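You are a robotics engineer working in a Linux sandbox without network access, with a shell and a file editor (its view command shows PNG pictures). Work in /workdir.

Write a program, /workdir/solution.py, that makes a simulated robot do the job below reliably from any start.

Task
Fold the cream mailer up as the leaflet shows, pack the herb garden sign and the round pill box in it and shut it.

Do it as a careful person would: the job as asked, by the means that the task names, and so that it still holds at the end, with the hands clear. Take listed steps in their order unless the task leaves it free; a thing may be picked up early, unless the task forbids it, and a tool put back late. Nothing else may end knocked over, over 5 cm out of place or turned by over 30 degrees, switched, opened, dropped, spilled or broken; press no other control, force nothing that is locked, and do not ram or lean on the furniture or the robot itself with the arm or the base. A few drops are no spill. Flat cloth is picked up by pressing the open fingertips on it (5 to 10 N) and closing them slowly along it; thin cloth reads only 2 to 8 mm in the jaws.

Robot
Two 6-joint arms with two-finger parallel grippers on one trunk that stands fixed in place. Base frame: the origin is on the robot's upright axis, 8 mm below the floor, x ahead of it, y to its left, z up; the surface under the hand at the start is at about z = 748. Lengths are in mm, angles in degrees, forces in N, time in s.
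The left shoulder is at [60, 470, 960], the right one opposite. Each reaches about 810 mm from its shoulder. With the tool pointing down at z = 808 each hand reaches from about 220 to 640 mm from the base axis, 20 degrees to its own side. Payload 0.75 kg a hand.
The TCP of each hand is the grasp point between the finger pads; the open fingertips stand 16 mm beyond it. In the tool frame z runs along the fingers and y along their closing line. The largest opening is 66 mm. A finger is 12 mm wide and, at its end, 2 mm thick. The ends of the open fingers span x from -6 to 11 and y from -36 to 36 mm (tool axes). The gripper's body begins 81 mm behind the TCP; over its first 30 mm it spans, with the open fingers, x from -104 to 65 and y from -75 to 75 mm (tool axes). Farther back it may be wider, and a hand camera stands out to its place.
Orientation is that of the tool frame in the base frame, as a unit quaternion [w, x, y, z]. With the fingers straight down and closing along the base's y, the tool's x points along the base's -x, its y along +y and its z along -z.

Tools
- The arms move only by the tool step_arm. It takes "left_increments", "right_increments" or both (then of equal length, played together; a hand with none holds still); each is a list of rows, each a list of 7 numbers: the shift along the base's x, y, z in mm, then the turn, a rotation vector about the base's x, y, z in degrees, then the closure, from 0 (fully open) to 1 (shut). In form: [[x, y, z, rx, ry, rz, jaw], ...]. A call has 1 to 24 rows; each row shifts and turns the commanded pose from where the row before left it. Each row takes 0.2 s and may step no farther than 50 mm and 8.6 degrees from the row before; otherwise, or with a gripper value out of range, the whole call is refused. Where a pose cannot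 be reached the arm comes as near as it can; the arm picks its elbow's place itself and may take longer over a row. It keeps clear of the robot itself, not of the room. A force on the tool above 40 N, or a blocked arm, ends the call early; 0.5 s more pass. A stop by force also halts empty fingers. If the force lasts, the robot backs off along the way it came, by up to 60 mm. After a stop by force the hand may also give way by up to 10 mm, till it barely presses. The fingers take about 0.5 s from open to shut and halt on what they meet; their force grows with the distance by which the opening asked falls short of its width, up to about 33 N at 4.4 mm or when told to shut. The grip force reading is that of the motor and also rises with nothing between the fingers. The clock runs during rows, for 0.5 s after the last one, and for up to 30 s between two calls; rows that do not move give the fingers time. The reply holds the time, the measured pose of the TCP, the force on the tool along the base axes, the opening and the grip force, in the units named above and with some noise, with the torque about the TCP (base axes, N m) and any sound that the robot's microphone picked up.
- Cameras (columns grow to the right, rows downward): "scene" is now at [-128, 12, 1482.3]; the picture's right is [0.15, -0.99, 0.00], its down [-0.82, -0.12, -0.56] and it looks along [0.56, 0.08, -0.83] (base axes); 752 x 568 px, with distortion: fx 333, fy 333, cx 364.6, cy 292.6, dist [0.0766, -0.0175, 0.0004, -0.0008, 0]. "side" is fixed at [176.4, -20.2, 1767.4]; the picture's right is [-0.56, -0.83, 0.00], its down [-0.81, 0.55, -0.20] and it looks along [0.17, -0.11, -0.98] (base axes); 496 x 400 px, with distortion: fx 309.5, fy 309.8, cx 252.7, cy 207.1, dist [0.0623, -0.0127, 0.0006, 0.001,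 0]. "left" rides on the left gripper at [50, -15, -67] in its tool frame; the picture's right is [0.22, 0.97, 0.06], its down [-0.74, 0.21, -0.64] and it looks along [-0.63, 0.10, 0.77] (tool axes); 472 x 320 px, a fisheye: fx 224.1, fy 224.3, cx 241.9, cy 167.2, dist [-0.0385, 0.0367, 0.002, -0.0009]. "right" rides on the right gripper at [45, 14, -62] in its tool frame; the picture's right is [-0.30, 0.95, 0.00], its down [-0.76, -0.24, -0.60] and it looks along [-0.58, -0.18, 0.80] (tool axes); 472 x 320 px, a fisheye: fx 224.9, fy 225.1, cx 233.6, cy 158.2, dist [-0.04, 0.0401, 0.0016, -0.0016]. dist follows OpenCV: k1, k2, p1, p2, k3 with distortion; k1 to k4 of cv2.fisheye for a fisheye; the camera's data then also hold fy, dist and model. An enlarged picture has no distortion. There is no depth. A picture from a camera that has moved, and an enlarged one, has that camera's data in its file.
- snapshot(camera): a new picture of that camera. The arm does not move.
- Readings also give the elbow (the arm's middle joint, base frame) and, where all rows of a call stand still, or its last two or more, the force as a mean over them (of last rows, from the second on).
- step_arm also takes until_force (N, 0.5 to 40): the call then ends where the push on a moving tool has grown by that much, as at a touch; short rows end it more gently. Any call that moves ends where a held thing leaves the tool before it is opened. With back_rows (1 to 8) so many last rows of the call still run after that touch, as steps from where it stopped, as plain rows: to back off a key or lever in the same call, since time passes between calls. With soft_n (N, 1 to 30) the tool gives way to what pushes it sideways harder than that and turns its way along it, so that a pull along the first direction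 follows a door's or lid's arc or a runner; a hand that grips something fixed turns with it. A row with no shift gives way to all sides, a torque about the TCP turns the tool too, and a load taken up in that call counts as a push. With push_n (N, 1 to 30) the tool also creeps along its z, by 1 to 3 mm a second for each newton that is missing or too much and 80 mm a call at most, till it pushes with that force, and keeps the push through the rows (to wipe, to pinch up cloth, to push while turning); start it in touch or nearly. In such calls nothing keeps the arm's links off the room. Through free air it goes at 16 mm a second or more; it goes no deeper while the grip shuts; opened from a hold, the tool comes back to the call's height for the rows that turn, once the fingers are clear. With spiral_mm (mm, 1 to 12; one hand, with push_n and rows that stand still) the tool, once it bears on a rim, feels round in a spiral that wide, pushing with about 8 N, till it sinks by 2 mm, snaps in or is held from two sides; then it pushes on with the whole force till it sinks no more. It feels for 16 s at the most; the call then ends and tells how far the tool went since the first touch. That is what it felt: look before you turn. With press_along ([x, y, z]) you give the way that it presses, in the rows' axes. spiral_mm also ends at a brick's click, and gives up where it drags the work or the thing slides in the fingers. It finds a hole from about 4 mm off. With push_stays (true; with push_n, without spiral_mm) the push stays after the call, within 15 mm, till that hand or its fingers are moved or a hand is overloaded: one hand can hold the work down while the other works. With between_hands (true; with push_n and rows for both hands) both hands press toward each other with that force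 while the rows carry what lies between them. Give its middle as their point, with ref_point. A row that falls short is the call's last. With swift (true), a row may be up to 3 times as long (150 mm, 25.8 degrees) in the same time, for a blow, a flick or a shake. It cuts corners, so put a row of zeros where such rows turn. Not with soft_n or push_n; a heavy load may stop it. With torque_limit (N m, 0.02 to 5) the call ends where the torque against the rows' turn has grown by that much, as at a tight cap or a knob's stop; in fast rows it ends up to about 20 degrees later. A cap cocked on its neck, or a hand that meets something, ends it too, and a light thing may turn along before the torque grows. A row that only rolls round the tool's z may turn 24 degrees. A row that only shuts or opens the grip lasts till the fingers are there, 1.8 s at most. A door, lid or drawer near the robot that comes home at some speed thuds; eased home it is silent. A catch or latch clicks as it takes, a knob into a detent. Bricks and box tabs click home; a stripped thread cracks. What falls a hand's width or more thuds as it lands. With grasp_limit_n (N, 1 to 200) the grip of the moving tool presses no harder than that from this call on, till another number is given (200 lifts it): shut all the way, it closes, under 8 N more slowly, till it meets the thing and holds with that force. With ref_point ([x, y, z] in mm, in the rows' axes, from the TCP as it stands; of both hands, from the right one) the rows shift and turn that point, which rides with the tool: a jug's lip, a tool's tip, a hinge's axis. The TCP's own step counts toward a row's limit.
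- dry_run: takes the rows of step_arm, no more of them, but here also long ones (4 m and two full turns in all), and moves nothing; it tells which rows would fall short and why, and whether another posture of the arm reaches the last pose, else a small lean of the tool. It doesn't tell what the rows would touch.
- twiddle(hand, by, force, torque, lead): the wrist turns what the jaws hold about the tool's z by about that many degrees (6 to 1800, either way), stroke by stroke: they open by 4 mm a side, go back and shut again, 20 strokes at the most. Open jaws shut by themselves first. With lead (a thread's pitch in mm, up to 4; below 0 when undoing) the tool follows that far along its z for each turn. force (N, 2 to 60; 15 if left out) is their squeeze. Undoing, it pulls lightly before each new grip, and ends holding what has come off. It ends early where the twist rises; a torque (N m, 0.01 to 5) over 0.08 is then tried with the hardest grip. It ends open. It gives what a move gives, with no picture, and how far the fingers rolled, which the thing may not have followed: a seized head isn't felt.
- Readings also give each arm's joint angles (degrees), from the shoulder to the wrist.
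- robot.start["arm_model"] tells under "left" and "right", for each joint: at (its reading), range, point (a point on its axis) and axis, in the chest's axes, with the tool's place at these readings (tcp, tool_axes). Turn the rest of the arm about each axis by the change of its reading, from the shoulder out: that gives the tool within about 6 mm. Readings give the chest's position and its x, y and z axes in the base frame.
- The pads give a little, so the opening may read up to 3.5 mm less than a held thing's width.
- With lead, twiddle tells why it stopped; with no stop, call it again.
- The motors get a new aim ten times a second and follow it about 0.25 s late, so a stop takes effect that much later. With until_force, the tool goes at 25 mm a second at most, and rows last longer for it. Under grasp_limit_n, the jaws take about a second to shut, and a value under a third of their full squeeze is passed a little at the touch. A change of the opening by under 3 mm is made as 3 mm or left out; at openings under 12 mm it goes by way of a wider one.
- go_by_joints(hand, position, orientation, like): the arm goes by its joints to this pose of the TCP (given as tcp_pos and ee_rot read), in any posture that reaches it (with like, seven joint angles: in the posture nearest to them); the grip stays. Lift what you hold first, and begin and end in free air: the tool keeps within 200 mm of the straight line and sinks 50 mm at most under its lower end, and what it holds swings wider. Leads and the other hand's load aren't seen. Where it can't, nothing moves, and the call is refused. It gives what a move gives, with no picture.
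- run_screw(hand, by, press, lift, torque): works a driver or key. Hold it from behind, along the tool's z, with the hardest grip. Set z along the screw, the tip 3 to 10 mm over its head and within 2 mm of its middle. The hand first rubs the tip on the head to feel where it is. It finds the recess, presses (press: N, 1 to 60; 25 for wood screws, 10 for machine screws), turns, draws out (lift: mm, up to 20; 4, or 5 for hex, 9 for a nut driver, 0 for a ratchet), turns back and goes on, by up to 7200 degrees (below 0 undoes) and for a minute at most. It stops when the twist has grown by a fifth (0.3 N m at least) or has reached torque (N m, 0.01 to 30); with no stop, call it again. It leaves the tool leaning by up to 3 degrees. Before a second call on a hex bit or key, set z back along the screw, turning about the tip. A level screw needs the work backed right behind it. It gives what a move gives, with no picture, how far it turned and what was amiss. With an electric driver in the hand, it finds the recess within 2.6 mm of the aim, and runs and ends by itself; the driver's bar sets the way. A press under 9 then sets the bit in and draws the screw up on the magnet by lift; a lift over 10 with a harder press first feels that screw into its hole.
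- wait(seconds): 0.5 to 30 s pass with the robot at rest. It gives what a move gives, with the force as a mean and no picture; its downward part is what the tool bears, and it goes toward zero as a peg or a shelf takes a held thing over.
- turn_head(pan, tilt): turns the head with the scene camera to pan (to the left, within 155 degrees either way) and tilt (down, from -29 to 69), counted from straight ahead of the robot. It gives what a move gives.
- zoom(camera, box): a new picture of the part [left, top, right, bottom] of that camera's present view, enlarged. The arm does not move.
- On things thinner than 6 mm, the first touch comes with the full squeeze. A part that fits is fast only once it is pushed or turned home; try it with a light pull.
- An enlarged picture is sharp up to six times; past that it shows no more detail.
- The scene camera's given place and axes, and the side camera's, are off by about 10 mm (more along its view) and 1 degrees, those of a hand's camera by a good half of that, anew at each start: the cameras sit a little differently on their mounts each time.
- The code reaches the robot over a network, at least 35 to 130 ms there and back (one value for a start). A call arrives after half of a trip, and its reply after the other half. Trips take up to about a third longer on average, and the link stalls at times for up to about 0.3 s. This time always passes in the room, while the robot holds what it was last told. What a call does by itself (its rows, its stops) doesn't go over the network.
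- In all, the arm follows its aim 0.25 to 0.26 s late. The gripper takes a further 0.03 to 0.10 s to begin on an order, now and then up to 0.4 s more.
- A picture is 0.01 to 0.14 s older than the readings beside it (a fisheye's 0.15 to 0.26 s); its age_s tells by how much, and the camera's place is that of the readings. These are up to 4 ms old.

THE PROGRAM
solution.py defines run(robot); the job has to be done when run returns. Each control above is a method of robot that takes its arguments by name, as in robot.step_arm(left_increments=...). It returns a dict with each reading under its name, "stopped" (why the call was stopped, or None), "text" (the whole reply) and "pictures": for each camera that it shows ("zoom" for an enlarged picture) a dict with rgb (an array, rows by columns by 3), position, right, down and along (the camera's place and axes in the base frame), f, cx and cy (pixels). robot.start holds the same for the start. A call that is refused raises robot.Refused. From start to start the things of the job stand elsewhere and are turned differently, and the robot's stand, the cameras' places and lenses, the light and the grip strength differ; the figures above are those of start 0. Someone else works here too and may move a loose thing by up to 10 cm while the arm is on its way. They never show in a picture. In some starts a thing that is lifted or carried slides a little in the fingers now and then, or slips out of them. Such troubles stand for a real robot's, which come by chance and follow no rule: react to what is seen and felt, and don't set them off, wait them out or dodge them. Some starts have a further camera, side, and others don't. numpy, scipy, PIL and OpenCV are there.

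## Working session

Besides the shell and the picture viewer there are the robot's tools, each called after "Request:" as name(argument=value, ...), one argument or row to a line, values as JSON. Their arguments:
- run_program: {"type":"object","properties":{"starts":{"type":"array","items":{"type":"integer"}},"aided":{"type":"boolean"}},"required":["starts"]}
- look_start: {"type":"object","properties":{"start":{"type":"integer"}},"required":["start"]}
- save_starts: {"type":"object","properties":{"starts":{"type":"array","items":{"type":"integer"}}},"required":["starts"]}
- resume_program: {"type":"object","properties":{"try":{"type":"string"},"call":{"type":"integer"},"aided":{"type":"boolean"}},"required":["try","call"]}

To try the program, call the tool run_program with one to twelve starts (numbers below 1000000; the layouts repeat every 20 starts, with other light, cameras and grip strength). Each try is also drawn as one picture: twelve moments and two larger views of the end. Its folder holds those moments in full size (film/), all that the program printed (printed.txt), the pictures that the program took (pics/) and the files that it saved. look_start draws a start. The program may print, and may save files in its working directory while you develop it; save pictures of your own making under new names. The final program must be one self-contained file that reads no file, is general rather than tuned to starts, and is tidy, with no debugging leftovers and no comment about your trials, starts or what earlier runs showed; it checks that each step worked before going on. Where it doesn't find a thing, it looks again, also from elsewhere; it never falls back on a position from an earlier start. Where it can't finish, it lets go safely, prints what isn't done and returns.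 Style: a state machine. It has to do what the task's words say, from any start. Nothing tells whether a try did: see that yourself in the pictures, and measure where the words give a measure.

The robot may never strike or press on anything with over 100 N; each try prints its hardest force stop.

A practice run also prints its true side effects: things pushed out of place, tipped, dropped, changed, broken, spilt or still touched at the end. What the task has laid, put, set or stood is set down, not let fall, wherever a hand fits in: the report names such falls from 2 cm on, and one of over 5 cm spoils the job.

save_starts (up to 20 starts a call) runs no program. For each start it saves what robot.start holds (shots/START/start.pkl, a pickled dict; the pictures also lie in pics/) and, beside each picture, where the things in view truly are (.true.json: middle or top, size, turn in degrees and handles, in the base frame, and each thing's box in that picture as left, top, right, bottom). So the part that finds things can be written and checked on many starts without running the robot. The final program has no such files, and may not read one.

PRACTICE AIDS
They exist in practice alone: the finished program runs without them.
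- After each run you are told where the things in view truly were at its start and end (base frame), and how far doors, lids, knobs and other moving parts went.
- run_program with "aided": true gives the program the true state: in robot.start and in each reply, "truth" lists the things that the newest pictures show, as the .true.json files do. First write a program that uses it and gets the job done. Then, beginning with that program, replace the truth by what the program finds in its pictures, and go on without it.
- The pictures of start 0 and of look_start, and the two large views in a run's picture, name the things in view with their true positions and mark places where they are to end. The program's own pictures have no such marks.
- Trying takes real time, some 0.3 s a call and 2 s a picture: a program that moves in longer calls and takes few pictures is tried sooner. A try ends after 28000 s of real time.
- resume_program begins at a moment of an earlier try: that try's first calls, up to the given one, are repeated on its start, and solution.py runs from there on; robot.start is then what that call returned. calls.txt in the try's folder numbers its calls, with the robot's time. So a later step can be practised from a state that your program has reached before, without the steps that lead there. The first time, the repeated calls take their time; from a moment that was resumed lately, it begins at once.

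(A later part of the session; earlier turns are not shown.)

```bash
cd /workdir && wc -l src/*.py && cat tools/mk.py
```

```text
  108 src/arm.py
  116 src/carry.py
  110 src/core.py
   83 src/dev.py
  424 src/fold.py
   66 src/geom.py
  381 src/job.py
  162 src/model.py
  117 src/rig.py
   99 src/survey.py
   96 src/things.py
  198 src/vision.py
 1960 total
# mk.py first stop tries [run [call]]  -> solution.py running states first.. until `stop` (resuming from that run's mark)
import sys,pickle,base64,zlib,os
sys.path.insert(0,'/workdir/tools'); from lg import load
s=''.join(open('/workdir/src/'+f+'.py').read() for f in('core','model','vision','arm','rig','survey','things','fold','carry','job','geom','dev'))
s+='\nFIRST,LAST,TRIES=%r,%r,%s\n'%tuple(sys.argv[1:4])
if len(sys.argv)>4:
    L=load(sys.argv[4],False)
    st=([r for r in L if r['n']==int(sys.argv[5])][-1] if len(sys.argv)>5 else [r for r in L if r['call']=='mark' and r['tag']==sys.argv[1]][0])['state']; print('resume call',st['n'])
    s+='\nimport base64,zlib\nSTATE=pickle.loads(zlib.decompress(base64.b64decode(%r)))\n'%base64.b64encode(zlib.compress(pickle.dumps(st)))
else: s+='\nSTATE=None\n'
if os.environ.get('X'): s+=open(os.environ['X']).read()
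compile(s,'solution.py','exec'); open('/workdir/solution.py','w').write(s)
```

```bash
cd /workdir && cat src/job.py
```

```text
# ----------------------------------------------------------------------------
# The job. Each state looks, does what is left of its step, checks it and names
# the next state; after a trouble the hands let go and the state begins anew.
# ----------------------------------------------------------------------------

# Where the hands pass low over the table, in the mailer's frame.
ROOM_FOR_LID = np.array([(200, -250, 0), (262, -250, 0), (262, -70, 0), (150, -125, 0)])
ROOM_FOR_WALLS = np.array([(x, s * y, 0) for x, y in ((-150, 100), (-120, 225), (-38, 335), (12, 335), (110, 185), (135, 130))
                           for s in (1, -1)])
# The right fingertips' place over the table, and the hand's lean, for looking round with the hands' cameras.
LOOKOUTS = (((330, -330, 170), (180, 22, 0)), ((330, -300, 170), (0, 12, 170)), ((400, -180, 170), (90, 5, 90)))


def side_panels(hand):
    return ["%s %s" % (hand.name, panel) for panel in ("outer", "top", "inner")]


class Job:
    def __init__(self, rig):
        self.rig, self.mailer = rig, Mailer(WORK_PLACE)
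        self.hands = self.left, self.right = [Hand(rig, self.mailer, name) for name in HANDS]
        self.items = [Item("herb garden sign", 79, 46, 6), Item("round pill box", 51, 51, 25.5)]
        self.eyes = self.table = None
        self.creased, self.locked = set(), set()

    # Looking

    def look(self, *changed):
        """Find the mailer again, and how far these creases are folded now."""
        mailer = self.mailer
        origin, yaw, angles = mailer.origin, mailer.yaw, dict(mailer.angles)
        for span, enough in ((20, 0.4), (140, 0.3)):
            seen = np.vstack(mailer.corners() + [mailer.to_room([(130, 0, 210), (0, -160, 100), (0, 160, 100)])])
            share = track(self.eyes.view(seen, span), mailer, changed, span)
            self.rig.compare(changed, share)
            if share > enough:
                return [mailer.angles[name] for name in changed]
            mailer.origin, mailer.yaw = origin, yaw
            mailer.angles.update(angles)
        raise Trouble("the mailer is not seen well")

    def check(self, crease, least, *others):
        if self.look(crease, *others)[0] < least:
            raise Trouble("the crease of the %s panel stands at only %.0f degrees" % (crease, self.mailer.angles[crease]))

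    def both_to(self, point, way):
        table = EZ * self.mailer.origin[2]
        self.rig.move({hand.name: [hand.about(table).at(point, lean(*way), OPEN)] * 2 for hand in self.hands}, 40)

    def views(self):
        """Pictures of the table: the head's, and then, as long as more are wanted, the hands'."""
        self.both_to((290, -400, 240), (90, 10, 90))
        self.eyes = self.eyes or Eyes(self.rig)
        yield self.eyes.view(WORK_AREA)
        for lookout in LOOKOUTS:
            self.hands_home()
            self.both_to(*lookout)
            yield from [self.eyes.from_hand(hand.arm) for hand in self.hands]

    def spots(self, item, picture, places):
        """Find an item in a picture; where only a part of it shows, a hand takes a closer look."""
        known = item.origin
        if item.find(picture, places, 0.75):
            return True
        if not item.find(picture, places, 0.54) or depth_in(self.table.top, item.origin) < -60:
            return False
        if known is not None and np.linalg.norm(item.origin - known) < 12:
            return True
        hand = self.hand_for(item)
        self.hands_home()
        return look_closer(self.eyes, hand, item, best_grasp(hand, item, self.table), [130, 90])

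    def find_items(self):
        missing = [item for item in self.items if not item.packed]
        if not missing:
            return
        places = level_grid((170, -540), (660, 540), self.mailer.origin[2]).reshape(-1, 3)
        for picture in self.views():
            self.table = self.table or Table(picture, self.mailer)
            for item in list(missing):
                if self.spots(item, picture, places):
                    self.table.leave_out(item)
                    missing.remove(item)
                    places = places[np.linalg.norm(places - item.origin, axis=1) > 40]
                else:
                    item.origin = None
            if not missing:
                break
        self.hands_home()
        if missing:
            raise Trouble("the %s is not to be seen" % missing[0].name)

    # Moving

    def hands_home(self):
        self.rig.move({hand.name: hand.way_home(100) for hand in self.hands}, 40)

    def let_go(self):
        for hand in sorted(self.hands, key=lambda hand: np.linalg.norm(hand.arm.push)):
            hand.arm.aim = hand.arm.pose
            gap = min(OPEN, hand.arm.width + 20)
            hand.go(hand.here(gap=gap), hand.here(gap=gap), grasp_limit_n=200)
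            hand.home(max(100, hand.tip()[2] + 50))
        for _ in range(3):
            self.rig.move({hand.name: hand.way_home() for hand in self.hands}, free=True)

    def hand_for(self, item):
        return self.left if item.origin[1] > -10 else self.right

    def way_to(self, x, y, yaw):
        """Places for the mailer from here to there, each drawn back as far as it has to be from the leaflet."""
        mailer, way = self.mailer, []
        outline = mailer.to_own(np.vstack(mailer.corners()))
        if mailer.angles["back"] < 30:
            outline = np.vstack([outline, (273, 0, 0)])
        for x, y, yaw in np.linspace((*mailer.origin[:2], mailer.yaw), (x, y, yaw), 9):
            place = Mailer((x, y, mailer.origin[2]), yaw)
            while way and place.origin[0] > x - 80 and self.table.clearance(place.to_room(outline)) < 18:
                place.origin[0] -= 4
            way.append((place.origin, yaw))
        return way

    def wall_place(self):
        """Where the walls are folded: far enough out for a fingertip to stand on the table before the front wall."""
        x = next((x for x in range(392, 412, 4) if min(depth_in(self.table.top, (x - 135, y)) for y in (-15, 30)) > 0), 412)
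        return x, -30, 0

    def clear_away(self, areas):
        """Set the items aside that lie in these areas. Tells whether there was one."""
        def room_at(point):
            return -max(depth_in(area, point) for area in areas)

        in_the_way = [item for item in self.items if not item.packed and min(map(room_at, item.outline())) < 8]
        for item in in_the_way:
            hand = self.hand_for(item)
            R = take(self.eyes, hand, item, self.table)
            outline = (item.outline() - item.origin)[::3]
            other, = (thing.origin for thing in self.items if thing is not item)

            def cost(spot):
                room = min(min(room_at(spot + corner), depth_in(self.table.top, spot + corner)) for corner in outline)
                room = min(room, np.linalg.norm(spot - other) - 90, self.table.clearance(spot[None]) - 70)
                return 20 * (max(0, 25 - room) + awkwardness(hand, spot, R, self.table)) + np.linalg.norm(spot - item.origin)

            spots = [vec(x, y * SIDE[hand.name], self.mailer.origin[2]) for x in range(280, 560, 15) for y in range(200, 480, 15)]
            spot = min(spots, key=cost)
            self.rig.note('aside', spot, cost(spot))
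            set_aside(hand, item, R, spot)
            hand.home(100)
        return bool(in_the_way)

    def bring_to(self, goal, room=(), slack=1):
        """Slide the mailer to a place, with the items out of its way and out of the room that the hands need."""
        mailer = self.mailer
        for _ in range(6):
            self.find_items()
            self.look()
            way, (x, y, _) = self.way_to(*goal), self.wall_place()
            card = mailer.to_own(np.vstack(mailer.corners()))
            areas = [Mailer(*place).to_room(card[card[:, 2] < 25]) for place in way]
            if len(self.locked) < 2:
                areas += [ROOM_FOR_WALLS + (x, y, 0)] + [Mailer(*way[-1]).to_room(area) for area in room]
            if self.clear_away([hull(area) for area in areas]):
                continue
            if np.linalg.norm(way[-1][0] - mailer.origin) < 12 * slack and abs(way[-1][1] - mailer.yaw) < 4 * slack:
                return
            if self.locked:
                haul(self.right, way)
            else:
                slide(self.hands, way, self.table)
        raise Trouble("the mailer does not slide to its place")

    def make_room(self):
        """See that the mailer is still about at its place, and that no item has come to lie in the hands' way."""
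        self.bring_to(self.wall_place(), slack=2)

    # States

    def survey(self):
        mailer = self.mailer
        for picture in self.views():
            mailer.origin, mailer.yaw = WORK_PLACE, 0.0
            search_mailer(picture, mailer, 240, 180, 12)
            search_mailer(picture, mailer, 16, 6, 4)
            if fit_mailer(picture, mailer) > 0.3:
                break
        else:
            raise Trouble("the flat mailer is not to be seen")
        self.hands_home()
        picture = self.eyes.view(np.vstack(mailer.corners()), 30)
        track(picture, mailer, (), 40)
        fit_camera(picture, mailer)
        self.eyes.scene.p, self.eyes.scene.R = picture.p, picture.R
        calibrate(self.rig, self.eyes, mailer)
        self.hands_home()
        corners = np.vstack(mailer.corners())
        self.look()
        if abs(np.vstack(mailer.corners()) - corners).max() > 4:
            raise Trouble("the mailer was moved while the arms were calibrated on it")
        return self.back_wall

    def back_wall(self):
        left, right = self.hands
        self.look("back")
        self.bring_to((355, -20, -15), [ROOM_FOR_LID])
        if self.look("back")[0] < 25:
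            hold_for_lid(left)
            if self.mailer.angles["back"] < 3:
                start_back_wall(left, right)
                self.check("back", 3)
            raise_back_wall(left, right)
            self.check("back", 25)
        set_back_wall(left, right)
        left.home()
        self.check("back", 62)
        return self.front_wall

    def front_wall(self):
        left, right = self.hands
        self.look("front")
        self.bring_to(self.wall_place())
        if self.look("front")[0] < 6:
            start_front_wall(left, right)
            self.check("front", 6)
        raise_front_wall(left, right)
        left.home()
        self.check("front", 62)
        return self.ears

    def ears(self):
        self.make_room()
        for hand, holder in (self.hands[::-1], self.hands):
            ears = ["%s %s ear" % (hand.name, wall) for wall in ("back", "front")]
            if min(self.look(*ears)) > 78:
                continue
            holder.press(0, -118, lean(90, 40, 90))
            self.look()
            for wall, ear in zip(("back", "front"), ears):
                if self.mailer.angles[ear] < 78:
                    fold_ear(hand, wall)
                    self.check(ear, 78)
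            self.hands_home()
        return self.right_side

    def is_rolled(self, hand):
        """A side wall stands upright by itself only when its tabs are in their slots."""
        outer, top, inner = side_panels(hand)
        if self.look(outer, top, inner)[0] < 82:
            return False
        self.mailer.angles.update({outer: 90, top: 80, inner: 100, hand.name + " front ear": 90, hand.name + " back ear": 90})
        return True

    def crease_side(self, hand, holder):
        outer, top, inner = side_panels(hand)
        angles = self.mailer.angles
        if angles[outer] < 25:
            if angles[inner] + angles[top] + 2 * angles[outer] < 10:
                start_side(hand, holder)
                self.look(outer, inner)
                if angles[inner] + angles[top] + 2 * angles[outer] < 10:
                    raise Trouble("the %s side flap still lies flat" % hand.name)
            raise_side(hand)
            self.check(outer, 25, inner)
        crease_top(hand)
        self.check(outer, 15, top)
        if angles[top] + angles[inner] < 42:
            raise Trouble("the crease on top of the %s side wall has not given" % hand.name)
        self.creased.add(hand.name)

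    def side_wall(self, hand, holder):
        """Till one side is locked, the other hand has to keep the front and back walls upright."""
        rolled = hand.name in self.creased and self.is_rolled(hand)
        self.make_room()
        if self.locked:
            holder.go(holder.at((-30, -150, 120), ACROSS))
            press_ridge(holder)
        if hand.name not in self.creased:
            if not self.locked:
                hold_floor(holder)
            self.look(*side_panels(hand)[::2])
            self.crease_side(hand, holder)
            if not self.locked:
                leave_box(holder)
        if not self.locked:
            self.look("front", "back")
            right_walls(holder)
        self.look("front", "back")
        del self.rig.heard[:]
        if rolled:
            hand.go(hand.at((-30, -150, 120), ACROSS))
        else:
            roll_side(hand)
        if "click" not in self.rig.heard:
            press_ridge(hand, 25)
        self.rig.note(self.rig.heard)
        leave_box(hand)
        if self.locked:
            leave_box(holder)
        else:
            holder.go(holder.here(), holder.here((0, -20, 40)))
            holder.home()
        if not self.is_rolled(hand) or "click" not in self.rig.heard:
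            raise Trouble("the %s side wall's tabs have not clicked home" % hand.name)
        self.locked.add(hand.name)

    def right_side(self):
        self.side_wall(self.right, self.left)
        return self.left_side

    def left_side(self):
        self.side_wall(self.left, self.right)
        return self.pack

    def pack(self):
        self.make_room()
        for item in self.items:
            if item.packed:
                continue
            hand = self.hand_for(item)
            take(self.eyes, hand, item, self.table)
            hand.home(100)
            self.look()
            others = [(hand.mirror @ self.mailer.to_own(other.origin))[1] for other in self.items if other.packed]
            y = 31 if others and others[0] < 0 else -31
            put_in_box(self.eyes, hand, item, y, CARD + ITEM_HEIGHT * any(abs(other - y) < 42 for other in others))
            item.packed = lies_in_box(self.eyes, hand, item)
            leave_box(hand)
            if not item.packed:
                raise Trouble("the %s is not seen in the box" % item.name)
        return self.flaps

    def flaps(self):
        self.make_room()
        if self.look("tuck")[0] < 50:
            hold_front(self.left, -22, 45)
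            self.look()
            fold_tuck(self.right)
            leave_front(self.left)
            self.check("tuck", 50)
        for hand, holder in (self.hands[::-1], self.hands):
            if self.look(hand.name + " wing")[0] < 84:
                hold_front(holder, 40, 32)
                self.look()
                fold_wing(hand)
                leave_front(holder)
                self.check(hand.name + " wing", 84)
        return self.shut

    def is_shut(self):
        """Look at the box from both sides. If it is not shut, see how its lid stands."""
        self.mailer.angles.update({"lid": 90, "tuck": 90})
        track(self.eyes.view(np.vstack(self.mailer.corners()), 100), self.mailer, (), 100)
        self.rig.move({hand.name: [hand.at((-10, -165, 120), lean(90, 20, 90), OPEN)] * 2 for hand in self.hands})
        pictures = [self.eyes.from_hand(hand.arm) for hand in self.hands]
        self.hands_home()
        shut = [shows_shut(picture, self.mailer) for picture in pictures]
        self.rig.note('shut', [picture.debug for picture in pictures])
        if any(shut):
            return True
        self.mailer.angles["tuck"] = 60
        search_crease(pictures, self.mailer, "lid")
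        return False

    def shut(self):
        angles = self.mailer.angles
        self.hands_home()
        self.look(*(("lid", "tuck") if angles["lid"] < 35 else ()))
        if angles["lid"] < 66:
            hold_side(self.left)
            self.look()
            lid = bend_tuck(self.right)
            if lid < 36 and (self.look("lid", "tuck")[0] < lid - 10 or angles["tuck"] < 74):
                raise Trouble("the lid and its tuck flap do not follow the fingers")
            tuck_in(self.right, lid)
            self.left.go(self.left.here(), self.left.here((0, -20, 20)), *self.left.way_home()[2:])
        pressed = press_lid(self.right)
        if not self.is_shut() or not pressed:
            raise Trouble("the lid is not shut")
        return None
```

```bash
cd /workdir && cp -r src old/src066 && cat src/fold.py
```

```text
# ----------------------------------------------------------------------------
# Folding. Card springs back by about half, so a flap that has to stay is
# folded far past its place.
# ----------------------------------------------------------------------------


def slide(hands, way, table):
    """Drag the card over the table along a way of (origin, yaw), with a fingertip of each hand in the middle of a panel."""
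    rig, mailer, R = hands[0].rig, hands[0].mailer, lean(100, 35, 90)
    spots = [(0, -120), (35, -120), (-35, -120), (30, -185), (-30, -185)]
    if mailer.angles["back"] < 3:
        spots += [(85, -108), (170, -100)]

    def finger(hand, spot, place, height=0.0, force=NO_FORCE):
        return hand.about(Mailer(*place).to_room(hand.mirror @ vec(*spot, CARD + 3))).at(EZ * height, R, force=force)

    def strain(hand, spot):
        ends = [finger(hand, spot, place)[:2] for place in (way[0], way[-1])]
        return sum(max(0, 275 - p[0], arm_joints(hand.name, p, R)[1] - 570, 20 - depth_in(table.top, p)) for p, R in ends)

    def dragging(hand, spot):
        """Friction presses a finger that moves away from the robot harder down, so that one is given less."""
        ahead = finger(hand, spot, way[-1])[0] - finger(hand, spot, way[0])[0]
        ahead /= max(10, np.linalg.norm(ahead))
        press = 9 - 3 * ahead @ unit((1, -SIDE[hand.name], 0))
        return [finger(hand, spot, place, 0, 4 * ahead * (place is not way[0]) - EZ * press) for place in way]

    chosen = {hand: min(spots, key=lambda spot: strain(hand, spot)) for hand in hands}
    rig.move({hand.name: [finger(hand, spot, way[0], z) for z in (60, 10)] for hand, spot in chosen.items()}, free=True)
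    rig.move({hand.name: dragging(hand, spot)[:1] for hand, spot in chosen.items()}, 4)
    rig.move({hand.name: dragging(hand, spot) for hand, spot in chosen.items()}, 10)
    mailer.origin, mailer.yaw = way[-1]
    rig.move({hand.name: hand.way_home(60) for hand in hands}, 40)


def scoop(hand, holder, edge, outward, hinge, axis, R, pad, rest, top, preload, moment):
    """Lift a flat edge by friction: a fingertip on the table presses against it and follows it round its crease."""
    edge, outward, hinge = vec(*edge, 1), vec(*outward, 0), vec(*hinge, 1)
    lift = moment / np.linalg.norm(np.cross(edge - hinge, axis))

    def lifted(a, push=0.0, off=0.0):
        swing = turn(axis, a)
        force = swing @ (EZ * lift * min(1, a / 10) - outward * push) if push else NO_FORCE
        return hand.at(hinge + swing @ (edge + outward * off - hinge), R, OPEN, pad, force)

    before = edge + outward * 9
    hand.go(hand.at(before + EZ * 70, R, OPEN, pad), hand.at(before + EZ * 12, R, OPEN, pad), free=True)
    hand.go(hand.at(before, R, OPEN, pad, -EZ * 2), hand.at(edge, R, OPEN, pad, -EZ * 2), speed=4)
    brace = vec(outward[0], -outward[1], 0) * preload * 0.7
    hand.rig.move({holder.name: [holder.here(force=brace - EZ * 22)],
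                   hand.name: [hand.at(edge, R, OPEN, pad, -outward * preload - EZ * 2)] * 2})
    hand.go(*[lifted(a, preload) for a in steps(0, top, 9)], speed=20)
    hand.rig.peek('lift')
    hand.rig.move({holder.name: [holder.here(force=-EZ * 20)],
                   hand.name: [lifted(a, preload / 2) for a in steps(top, top / 2, 4)] + [lifted(top / 2, off=18)]}, 15)


def hold_for_lid(left):
    left.press(-28, 22, lean(90, 42, 90))


def start_back_wall(left, right):
    scoop(right, left, (204, -103), (0.94, -0.34), (54, -103), -EY, lean(160, 6, 70), -1, 0, 52, 7, 240)
    right.home()


def behind_lid(right, a, r, y, push=0.0, tilt=50):
    return right.at((54 + r * cosd(a), y, r * sind(a)), lean(95, tilt, 90), force=push * vec(-sind(a), 0, cosd(a)))


def lift_lid(right, top):
    """Go under the tuck flap's corner and carry it round the back wall's crease."""
    corner = on_panel("tuck", 236, -72, **right.mailer.angles)
    rest = atan2d(corner[2], corner[0] - 54)
    entry = max(2.0, rest - 10)
    tilt = np.interp(entry, (2, 10), (44, 50))
    right.go(right.at((200, -190, 130), lean(95, tilt, 90)), behind_lid(right, entry + 4, 184, -150, tilt=tilt),
             behind_lid(right, entry + 2, 184, -95, tilt=tilt), free=True)
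    right.go(behind_lid(right, entry, 184, -84, tilt=tilt), behind_lid(right, entry, 184, -64, tilt=tilt),
             behind_lid(right, entry + 6, 182, -50), speed=8)
    right.rig.peek('under')
    right.go(*[behind_lid(right, a, 180, -50) for a in steps(entry + 6, top, 10)], speed=20)


def leave_lid(right, top, rest):
    right.go(*[behind_lid(right, a, 180, -52) for a in steps(top, rest - 12, 5)], behind_lid(right, rest - 12, 190, -170), speed=25)
    right.home()


def raise_back_wall(left, right):
    lift_lid(right, 98)
    right.rig.peek('up')
    leave_lid(right, 98, 42)


def set_back_wall(left, right):
    left.go(left.here(), left.here((-10, -30, 40)))
    left.press(0, -175, lean(100, 35, 100), above=40)
    lift_lid(right, 100)
    over = [behind_lid(right, 110, 165, -50), behind_lid(right, 120, 145, -48), behind_lid(right, 130, 125, -45, 2)]
    right.go(*over, speed=20)
    right.rig.peek('over')
    right.go(behind_lid(right, 133, 90, -30, 2, 35), behind_lid(right, 135, 64, -15, 4, 35), speed=15)
    right.go(right.at((4, -15, 37), lean(95, 35, 90), force=(-4.5, 0, -13)), speed=6)
    right.rig.peek('press')
    right.go(behind_lid(right, 135, 60, -15, 2, 35),
             behind_lid(right, 133, 90, -30, 0, 35), *over[::-1], speed=18)
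    leave_lid(right, 110, 78)


def start_front_wall(left, right):
    left.press(-15, -70, lean(84, 40, 84), 58)
    scoop(right, left, (-115, 22), (-1, 0), (-54, 22), EY, lean(60, 15, 100), 1, 0, 40, 11, 200)
    right.go(right.here(EZ * 30))


def raise_front_wall(left, right):
    def under(a, r, push=0.0):
        R = lean(np.interp(a, (50, 110), (20, 5)), np.interp(a, (50, 110), (18, 23)), np.interp(a, (70, 130), (90, 115)))
        way = min(a + 12, 160) if a > 120 else a
        return right.at((-54 - r * cosd(a), 55, 2 + r * sind(a)), R, 33, 1, push * vec(sind(way), 0, cosd(way)))

    def at_edge(a, push=0.0, off=0.0):
        point = (-54 - 61 * cosd(a) + 3 - off, 55, max(1, 61 * sind(a) - 10))
        return right.at(point, lean(20, 18, 90), np.interp(a, (25, 70), (OPEN, 33)), 1, push * vec(1, 0, 0.4))

    rest = right.mailer.angles["front"]
    left.go(left.here(), left.here((0, -25, 20)))
    left.press(12, -172, lean(90, 36, 90), above=20)
    right.go(*[right.at((-124, 55, z), lean(20, 18, 90), OPEN, 1) for z in (80, 12 + 50 * sind(rest))], speed=15, free=True)
    right.go(at_edge(rest, off=12), at_edge(rest), at_edge(rest + 4, 5), *[at_edge(a, 5) for a in steps(rest + 4, 70, 5)], speed=8)
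    right.rig.peek('edge')
    right.go(*[under(a, 51, 4) for a in steps(70, 135, 6)], speed=12)
    right.rig.peek('over')
    right.go(under(147, 53, 14), speed=6)
    right.rig.peek('press')
    right.go(*[under(a, 50) for a in steps(147, 70, 7)], right.at((-85, 50, 110), lean(20, 18, 90), 33, 1), speed=15)
    right.home()


# For each ear: its angle, the hand's lean (bearing, tilt) and the opening of the jaws.
EAR_WAYS = {"back": ((-40, 95, 40, 56), (45, 90, 40, 56), (90, 80, 28, 56), (120, 62, 17, 50), (165, 25, 14, 40)),
            "front": ((-40, 85, 40, 0), (45, 90, 38, 0), (90, 100, 27, 0), (120, 125, 20, 0), (165, 150, 14, 0))}


def fold_ear(hand, wall):
    """Sweep an ear round its crease with one fingertip, low down so that its wall does not tip."""
    ways = np.array(EAR_WAYS[wall], float).T
    x = {"back": 66, "front": -66}[wall]

    def finger(point, a):
        toward, tilt, gap = (np.interp(a, ways[0], w) for w in ways[1:])
        return hand.at(point, lean(toward, tilt, 90), gap, -1)

    def behind(a):
        ear = "right %s ear" % wall
        return finger(on_panel(ear, x, -121, -3, **{wall: hand.mailer.angles[wall], ear: a}), a)

    outside = vec(x * 1.35, -122, 12)
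    hand.go(finger(outside + (0, -70, 50), -40), finger(outside + (0, -25, 4), -40), free=True)
    hand.go(finger(outside, -40), *[behind(a) for a in steps(-15, 90, 7)], speed=10)
    hand.rig.peek(wall + ' ear')
    hand.go(*[behind(a) for a in steps(90, 170, 7)], speed=10)
    hand.rig.peek(wall + ' ear')
    hand.go(*[behind(a) for a in steps(170, 65, 7)], finger((x / 2.5, -160, 50), 45), speed=18)


ACROSS = lean(0, 17, 180)


def hold_floor(hand):
    """Press on the floor with one finger, the jaws astride this hand's own side wall."""
    spot = vec(3, -60, CARD + 1)
    hand.go(hand.at((-30, -150, 120), ACROSS, OPEN, -1), hand.at(spot + EZ * 95, ACROSS, OPEN, -1),
            hand.at(spot + EZ * 12, ACROSS, OPEN, -1), free=True)
    hand.go(hand.at(spot, ACROSS, OPEN, -1), hand.at(spot, ACROSS, OPEN, -1, -EZ * 20), speed=5)


def leave_box(hand):
    x, y, _ = hand.tip()
    gap = OPEN * (1 - hand.arm.jaw)
    hand.go(hand.here(), hand.here(EZ * 20), hand.at((x - 3, y, 95), ACROSS, gap), hand.at((-25, -200, 130), ACROSS, gap))
    hand.home()


def start_side(hand, holder):
    R, preload = lean(90, 6, 180), 7
    hand.go(hand.at((0, -224, 80), R, OPEN, 1), hand.at((0, -224, 13), R, OPEN, 1), free=True)
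    hand.go(hand.at((0, -222, 1), R, OPEN, 1, -EZ * 2), hand.at((0, -213.7, 1), R, OPEN, 1, -EZ * 2), speed=4)
    hand.rig.move({holder.name: [holder.here(force=(0, preload / 2, -20))],
                   hand.name: [hand.at((0, -213.7, 1), R, OPEN, 1, (0, preload, -2))]})
    hand.go(*[hand.at((0, y, z), R, OPEN, 1, (0, preload * share, 1.5)) for y, z, share in (
        (-213, 8, 1), (-211, 17, 1), (-207, 27, 1), (-200, 37, 0.8), (-191, 46, 0.6), (-180, 53, 0.5))])
    hand.rig.peek('lift')
    hand.rig.move({holder.name: [holder.here(force=-EZ * 20)],
                   hand.name: [hand.at((0, y, z), R, OPEN, 1) for y, z in ((-195, 46), (-207, 35), (-225, 30), (-230, 70))]}, 15)


def behind_side(hand, a, r, R, push=0.0):
    return hand.at((0, -88.2 - r * cosd(a), MID + r * sind(a)), R, force=push * vec(0, sind(a), cosd(a)))


def raise_side(hand):
    R = lean(90, 42, 90)
    hand.go(hand.at((0, -250, 70), R), hand.at((0, -230, 12), R), free=True)
    hand.go(hand.at((0, -217, 4), R), hand.at((0, -198, 4), R),
            *[behind_side(hand, a, r, R, 1) for a, r in ((8, 105), (16, 98), (25, 88), (35, 75), (48, 60))], speed=8)
    hand.rig.peek('under')
    hand.go(*[behind_side(hand, a, 54, R, 2.5) for a in steps(48, 88, 5)], speed=10)
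    hand.rig.peek('raise')
    hand.go(*[behind_side(hand, a, 56, R) for a in steps(88, 40, 3)], hand.at((0, -190, 45), R), speed=20)


def crease_top(hand):
    """Bend the stiff crease on top of the outer wall, with the strip beyond it clamped in the jaws."""
    def at_crease(a, tilt, gap, back=0.0, out=0.0):
        R = turn(EX, tilt) @ lean(0, 8, 180)
        point = on_panel("right outer", -15, -149.2, MID, right_outer=a) - R[:, 2] * back
        return hand.at(point, R, gap, force=out * vec(0, -sind(a), -cosd(a)))

    rest = hand.mailer.angles[hand.name + " outer"]
    hand.go(hand.here((0, -20, 30)), at_crease(rest, 15, OPEN, 85), at_crease(rest, 15, OPEN, 10), free=True)
    hand.go(at_crease(rest + 5, 15, 45, -2), at_crease(65, 15, 14, -2.5), speed=8)
    hand.go(at_crease(72, 15, 0, -2.5), at_crease(72, 15, 0, -2.5))
    hand.rig.peek('clamp')
    hand.go(*[at_crease(a, tilt, 0, back, 2.5) for a, tilt, back in steps(vec(72, 15, -2.5), vec(5, -16, 0.5), 10)])
    hand.rig.peek('crease')
    hand.go(*[at_crease(a, tilt, 0, 1) for a, tilt in steps(vec(5, -16), vec(40, 0), 5)])
    hand.go(at_crease(40, 0, 40, 2), at_crease(40, 0, 40, 2), at_crease(40, 5, 40, 80))


def right_walls(hand):
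    """Pull the front and back walls upright by pressing on the sloping edges of both ears."""
    R, first = lean(90, 64, 90), min(hand.mailer.angles["front"], hand.mailer.angles["back"], 85) - 3

    def on_ears(wall, force=0.0, rise=0.0):
        x, y, z = on_panel("right back ear", 105.3, -119.7, MID, back=wall, right_back_ear=88)
        return hand.at((0, y + 15, z - 1.5 + rise), R, min(OPEN, 2 * x - 16), force=-EZ * force)

    hand.go(hand.at((0, -130, 110), R, OPEN), on_ears(first, rise=22), free=True)
    hand.go(on_ears(first), on_ears(first, 7), on_ears(first, 7), speed=6)
    hand.go(*[on_ears(*state) for state in steps(vec(first, 7), vec(92, 13), 8)])
    hand.rig.peek('ears')


def astride(hand, outer, inner, inward=0.0, down=0.0):
    """A waypoint with one fingertip outside the side wall and one inside, each given as (y, z)."""
    (y, z), (dy, dz) = np.add(outer, inner) / 2, np.subtract(inner, outer)
    R = turn(EX, atan2d(dz, dy)) @ lean(0, np.interp(y, (-140, -100), (8, 15)), 180)
    return hand.at((np.interp(z, (20, 50), (-3, -8)), y, z), R, min(OPEN, np.hypot(dy, dz)), force=(0, inward, -down))


def roll_side(hand):
    """The outer finger stands the outer wall up while the inner finger rolls the inner wall down."""
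    angles = {"right " + panel: hand.mailer.angles[hand.name + " " + panel] for panel in ("outer", "top", "inner")}
    y = min(-159, on_panel("right inner", 0, -216, **angles)[1] - 24)
    hand.go(astride(hand, (y - 66, 110), (y - 2, 126)), astride(hand, (y - 64, 60), (y, 77)), free=True)
    hand.go(astride(hand, (-163, 58), (-100, 76), 1), astride(hand, (-133, 46), (-70, 65), 1.5), speed=10)
    hand.rig.peek('raise')
    hand.go(astride(hand, (-116, 47), (-58, 65), 2), astride(hand, (-102, 50), (-52, 64), 2),
            astride(hand, (-89, 52), (-48, 60), 2.5, 1), speed=7)
    hand.rig.peek('over')
    hand.go(astride(hand, (-89, 40), (-50, 40), 1, 2), astride(hand, (-90, 17), (-56, 17)), speed=7)
    hand.rig.peek('low')
    hand.go(*[astride(hand, (-90, z), (y, z)) for y, z in steps(vec(-56, 17), vec(-82, 23), 7)], grasp_limit_n=20)
    for squeeze in (20, 14):
        if "click" not in hand.rig.heard:
            stroke_down(hand, squeeze)
    hand.go(*[astride(hand, (-99, z), (-73, z)) for z in (24, 80)], speed=15, grasp_limit_n=200)


def stroke_down(hand, squeeze):
    """Pinch the rolled wall and bear down till the fingers slide, which draws the tabs into their slots."""
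    def pinch(z, gap=0.0, down=0.0):
        return astride(hand, (-85 - gap / 2, z), (-85 + gap / 2, z), 0, down)

    hand.go(pinch(24), pinch(24), grasp_limit_n=squeeze)
    hand.rig.peek('pinch')
    for down in (12, 17, 22, 27):
        hand.go(pinch(17, 0, down), speed=4, grasp_limit_n=10)
        z = hand.tip()[2]
        hand.rig.note('stroke', down, z, hand.arm.force[2], hand.arm.width)
        if z < 13 or "click" in hand.rig.heard:
            break
    hand.rig.peek('press')
    hand.go(pinch(z), pinch(z, 17), pinch(z, 17), pinch(24, 17), speed=10)


def press_ridge(hand, force=20):
    def over(z, down=0.0):
        return hand.at((-4, -84, z), lean(25, 19, 180), 4, force=-EZ * down)

    hand.go(over(90), over(76), free=True)
    hand.go(over(65), over(63, force), speed=5)
    hand.rig.peek('ridge')


def haul(hand, way):
    """Draw the box along a way of (origin, yaw) by its locked side wall."""
    def grip(z, gap):
        return hand.at((-6, -85, z), ACROSS, gap)

    hand.go(grip(125, 40), grip(80, 40), free=True)
    hand.go(grip(45, 40), grip(45, 0), grip(45, 0), speed=10, grasp_limit_n=16)
    path = []
    for hand.mailer.origin, hand.mailer.yaw in way:
        path.append(grip(47, 0))
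    hand.go(*path, speed=10)
    hand.go(grip(45, 40), grip(45, 40), grip(100, 40), speed=15, grasp_limit_n=200)
    hand.home()


def hold_front(hand, y, tilt):
    """Clamp the front wall and bear down on it."""
    def finger(x, z, gap, aside=0.0, force=0.0):
        return hand.at((x, y - aside, z), lean(90, tilt, 90), gap, -1, -EZ * force)

    hand.go(finger(-60, 120, OPEN, y + 200), finger(-65, 90, OPEN, 20), finger(-44, 75, OPEN), free=True)
    hand.go(finger(-44, 47, OPEN), *[finger(x, 47, gap) for x, gap in steps(vec(-44, OPEN), vec(-54, 0), 6)], finger(-54, 47, 0),
            finger(-54, 47, 0, force=18), speed=12)


def leave_front(hand):
    hand.go(hand.here(), hand.here(gap=30), hand.here(-EX * 8, 50), hand.here(-EX * 22, OPEN), hand.here((-22, 0, 30), OPEN),
            hand.here((-50, -30, 45), OPEN), hand.at((-80, -250, 150), lean(90, 20, 90), OPEN))


def fold_tuck(hand, top=122):
    """Clamp the tuck flap's end and twist it about its crease."""
    lid = hand.mailer.angles["lid"]

    def grip(a, gap=0.0, out=0.0):
        point = on_panel("tuck", 256, -50 - out, MID, back=90, lid=lid, tuck=a)
        return hand.at(point, turn(-EY, lid + a) @ lean(90, 82, -90), gap)

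    turning = [hand.at((10, -260, 200), lean(90, tilt, yaw), 50) for tilt, yaw in ((40, 45), (60, -20))]
    hand.go(*turning, grip(0, 50, 130), grip(0, 50, 40), free=True)
    hand.go(grip(0, 50), grip(0, 15), grip(0), grip(0), speed=15)
    hand.rig.peek('clamp')
    hand.go(*[grip(a) for a in steps(0, top, 18)])
    hand.rig.peek('tuck')
    hand.go(*[grip(a) for a in steps(top, 68, 8)], grip(68, 25), grip(68, 25), grip(68, 25, 110), turning[0])
    hand.home()


def fold_wing(hand):
    """Sweep a wing round with the near finger, then squeeze it flat against the lid, the far finger behind the lid."""
    R, lid = lean(90, 62, 90), hand.mailer.angles["lid"]

    def behind(a, push=0.0):
        point = on_panel("right wing", 170, -117, -3, back=90, lid=lid, right_wing=a)
        return hand.at(point, R, OPEN, 1, push * vec(-cosd(a), sind(a), 0))

    def squeeze(gap):
        return hand.at(on_panel("lid", 170, -50, 4, back=90, lid=lid), R, gap)

    hand.go(hand.at((75, -200, 135), R, OPEN, 1), hand.at((75, -140, 118), R, OPEN, 1), free=True)
    hand.go(behind(-25), *[behind(a, 1.5) for a in steps(-10, 50, 5)], speed=10)
    hand.rig.peek('wing')
    hand.go(*[behind(a, 1.5) for a in steps(50, 130, 7)], speed=10)
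    hand.rig.peek('wing')
    hand.go(*[squeeze(gap) for gap in steps(OPEN, 7, 6)], squeeze(7))
    hand.rig.peek('squeeze')
    hand.go(squeeze(35), squeeze(OPEN), *[behind(a) for a in steps(135, 75, 4)], hand.at((15, -190, 130), R, OPEN, 1), speed=18)
    hand.home()


def roof(hand, lid, tuck, gap=62.0, force=0.0, off=0.0, y=-12):
    """A waypoint with the near fingertip on the tuck flap and the far one behind the lid."""
    swing = turn(EY, min(40, 29 + gap / 2 - lid))
    point = on_panel("tuck", 221 + gap / 2, y, -1 - off, back=90, lid=lid, tuck=tuck) + swing @ EZ * 3
    return hand.at(point, swing @ lean(90, 48, 90), gap, 1, force * vec(np.interp(lid, (28, 54), (-0.45, 0.3)), 0, -1))


def sinking(lid):
    """For an angle of the lid: that of the tuck flap, the opening of the jaws and their push."""
    return vec(lid, *(np.interp(lid, (26, 54, 67), values) for values in ((108, 114, 108), (54, 62, 62), (4.5, 4.5, 4.5))))


def hold_side(hand):
    """Bear down on the side wall, with the hand lying low and clear of the lid."""
    def over(z, force=0.0, y=-83.5):
        return hand.at((-25, y, z), lean(90, 62, 90), force=-EZ * force)

    hand.go(over(110, y=-120), over(79), free=True)
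    hand.go(over(67), over(66, 18), speed=5)


def bend_tuck(hand):
    """Bend the tuck flap under and start the lid on its way. Tells how far the lid should have come."""
    lid, tuck = hand.mailer.angles["lid"], hand.mailer.angles["tuck"]
    bent = min(lid + 20, 44)
    hand.go(*[roof(hand, lid, tuck, off=off, y=y) for off, y in ((25, -170), (25, -12), (12, -12))], free=True)
    hand.go(*[roof(hand, *state) for state in steps(vec(lid, tuck, 62, 0), vec(bent, 108, 62, 4.5), 6)], speed=8)
    hand.rig.peek('roof')
    hand.go(*[roof(hand, *sinking(a)) for a in steps(bent, bent + 9, 4)], speed=8)
    return bent + 9


def tuck_in(hand, lid):
    hand.go(*[roof(hand, *sinking(a)) for a in steps(lid, 54, 8)], speed=10)
    hand.rig.peek('entry')
    hand.go(*[roof(hand, *sinking(a)) for a in steps(54, 67, 5)], speed=10)
    hand.rig.peek('in')


def press_lid(hand, lid=70):
    """Tells whether the lid went all the way down."""
    def on_lid(a, force=0.0, rise=0.0):
        return hand.at(on_panel("lid", 172, -10, -3, back=90, lid=a) + EZ * rise, lean(90, 48, 90), OPEN, -1, -EZ * force)

    if hand.tip()[1] < -100:
        hand.go(on_lid(lid, rise=45), on_lid(lid, rise=10), free=True)
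    hand.go(on_lid(lid, 6), *[on_lid(a, 8) for a in steps(lid, 90, 6)], speed=6)
    if hand.tip()[2] > 67:
        hand.go(on_lid(90, 15), speed=6)
    hand.rig.peek('down')
    hand.rig.note('lid', hand.tip())
    down = hand.tip()[2] < 70
    hand.go(hand.here(), hand.here(EZ * 40))
    hand.home()
    return down
```

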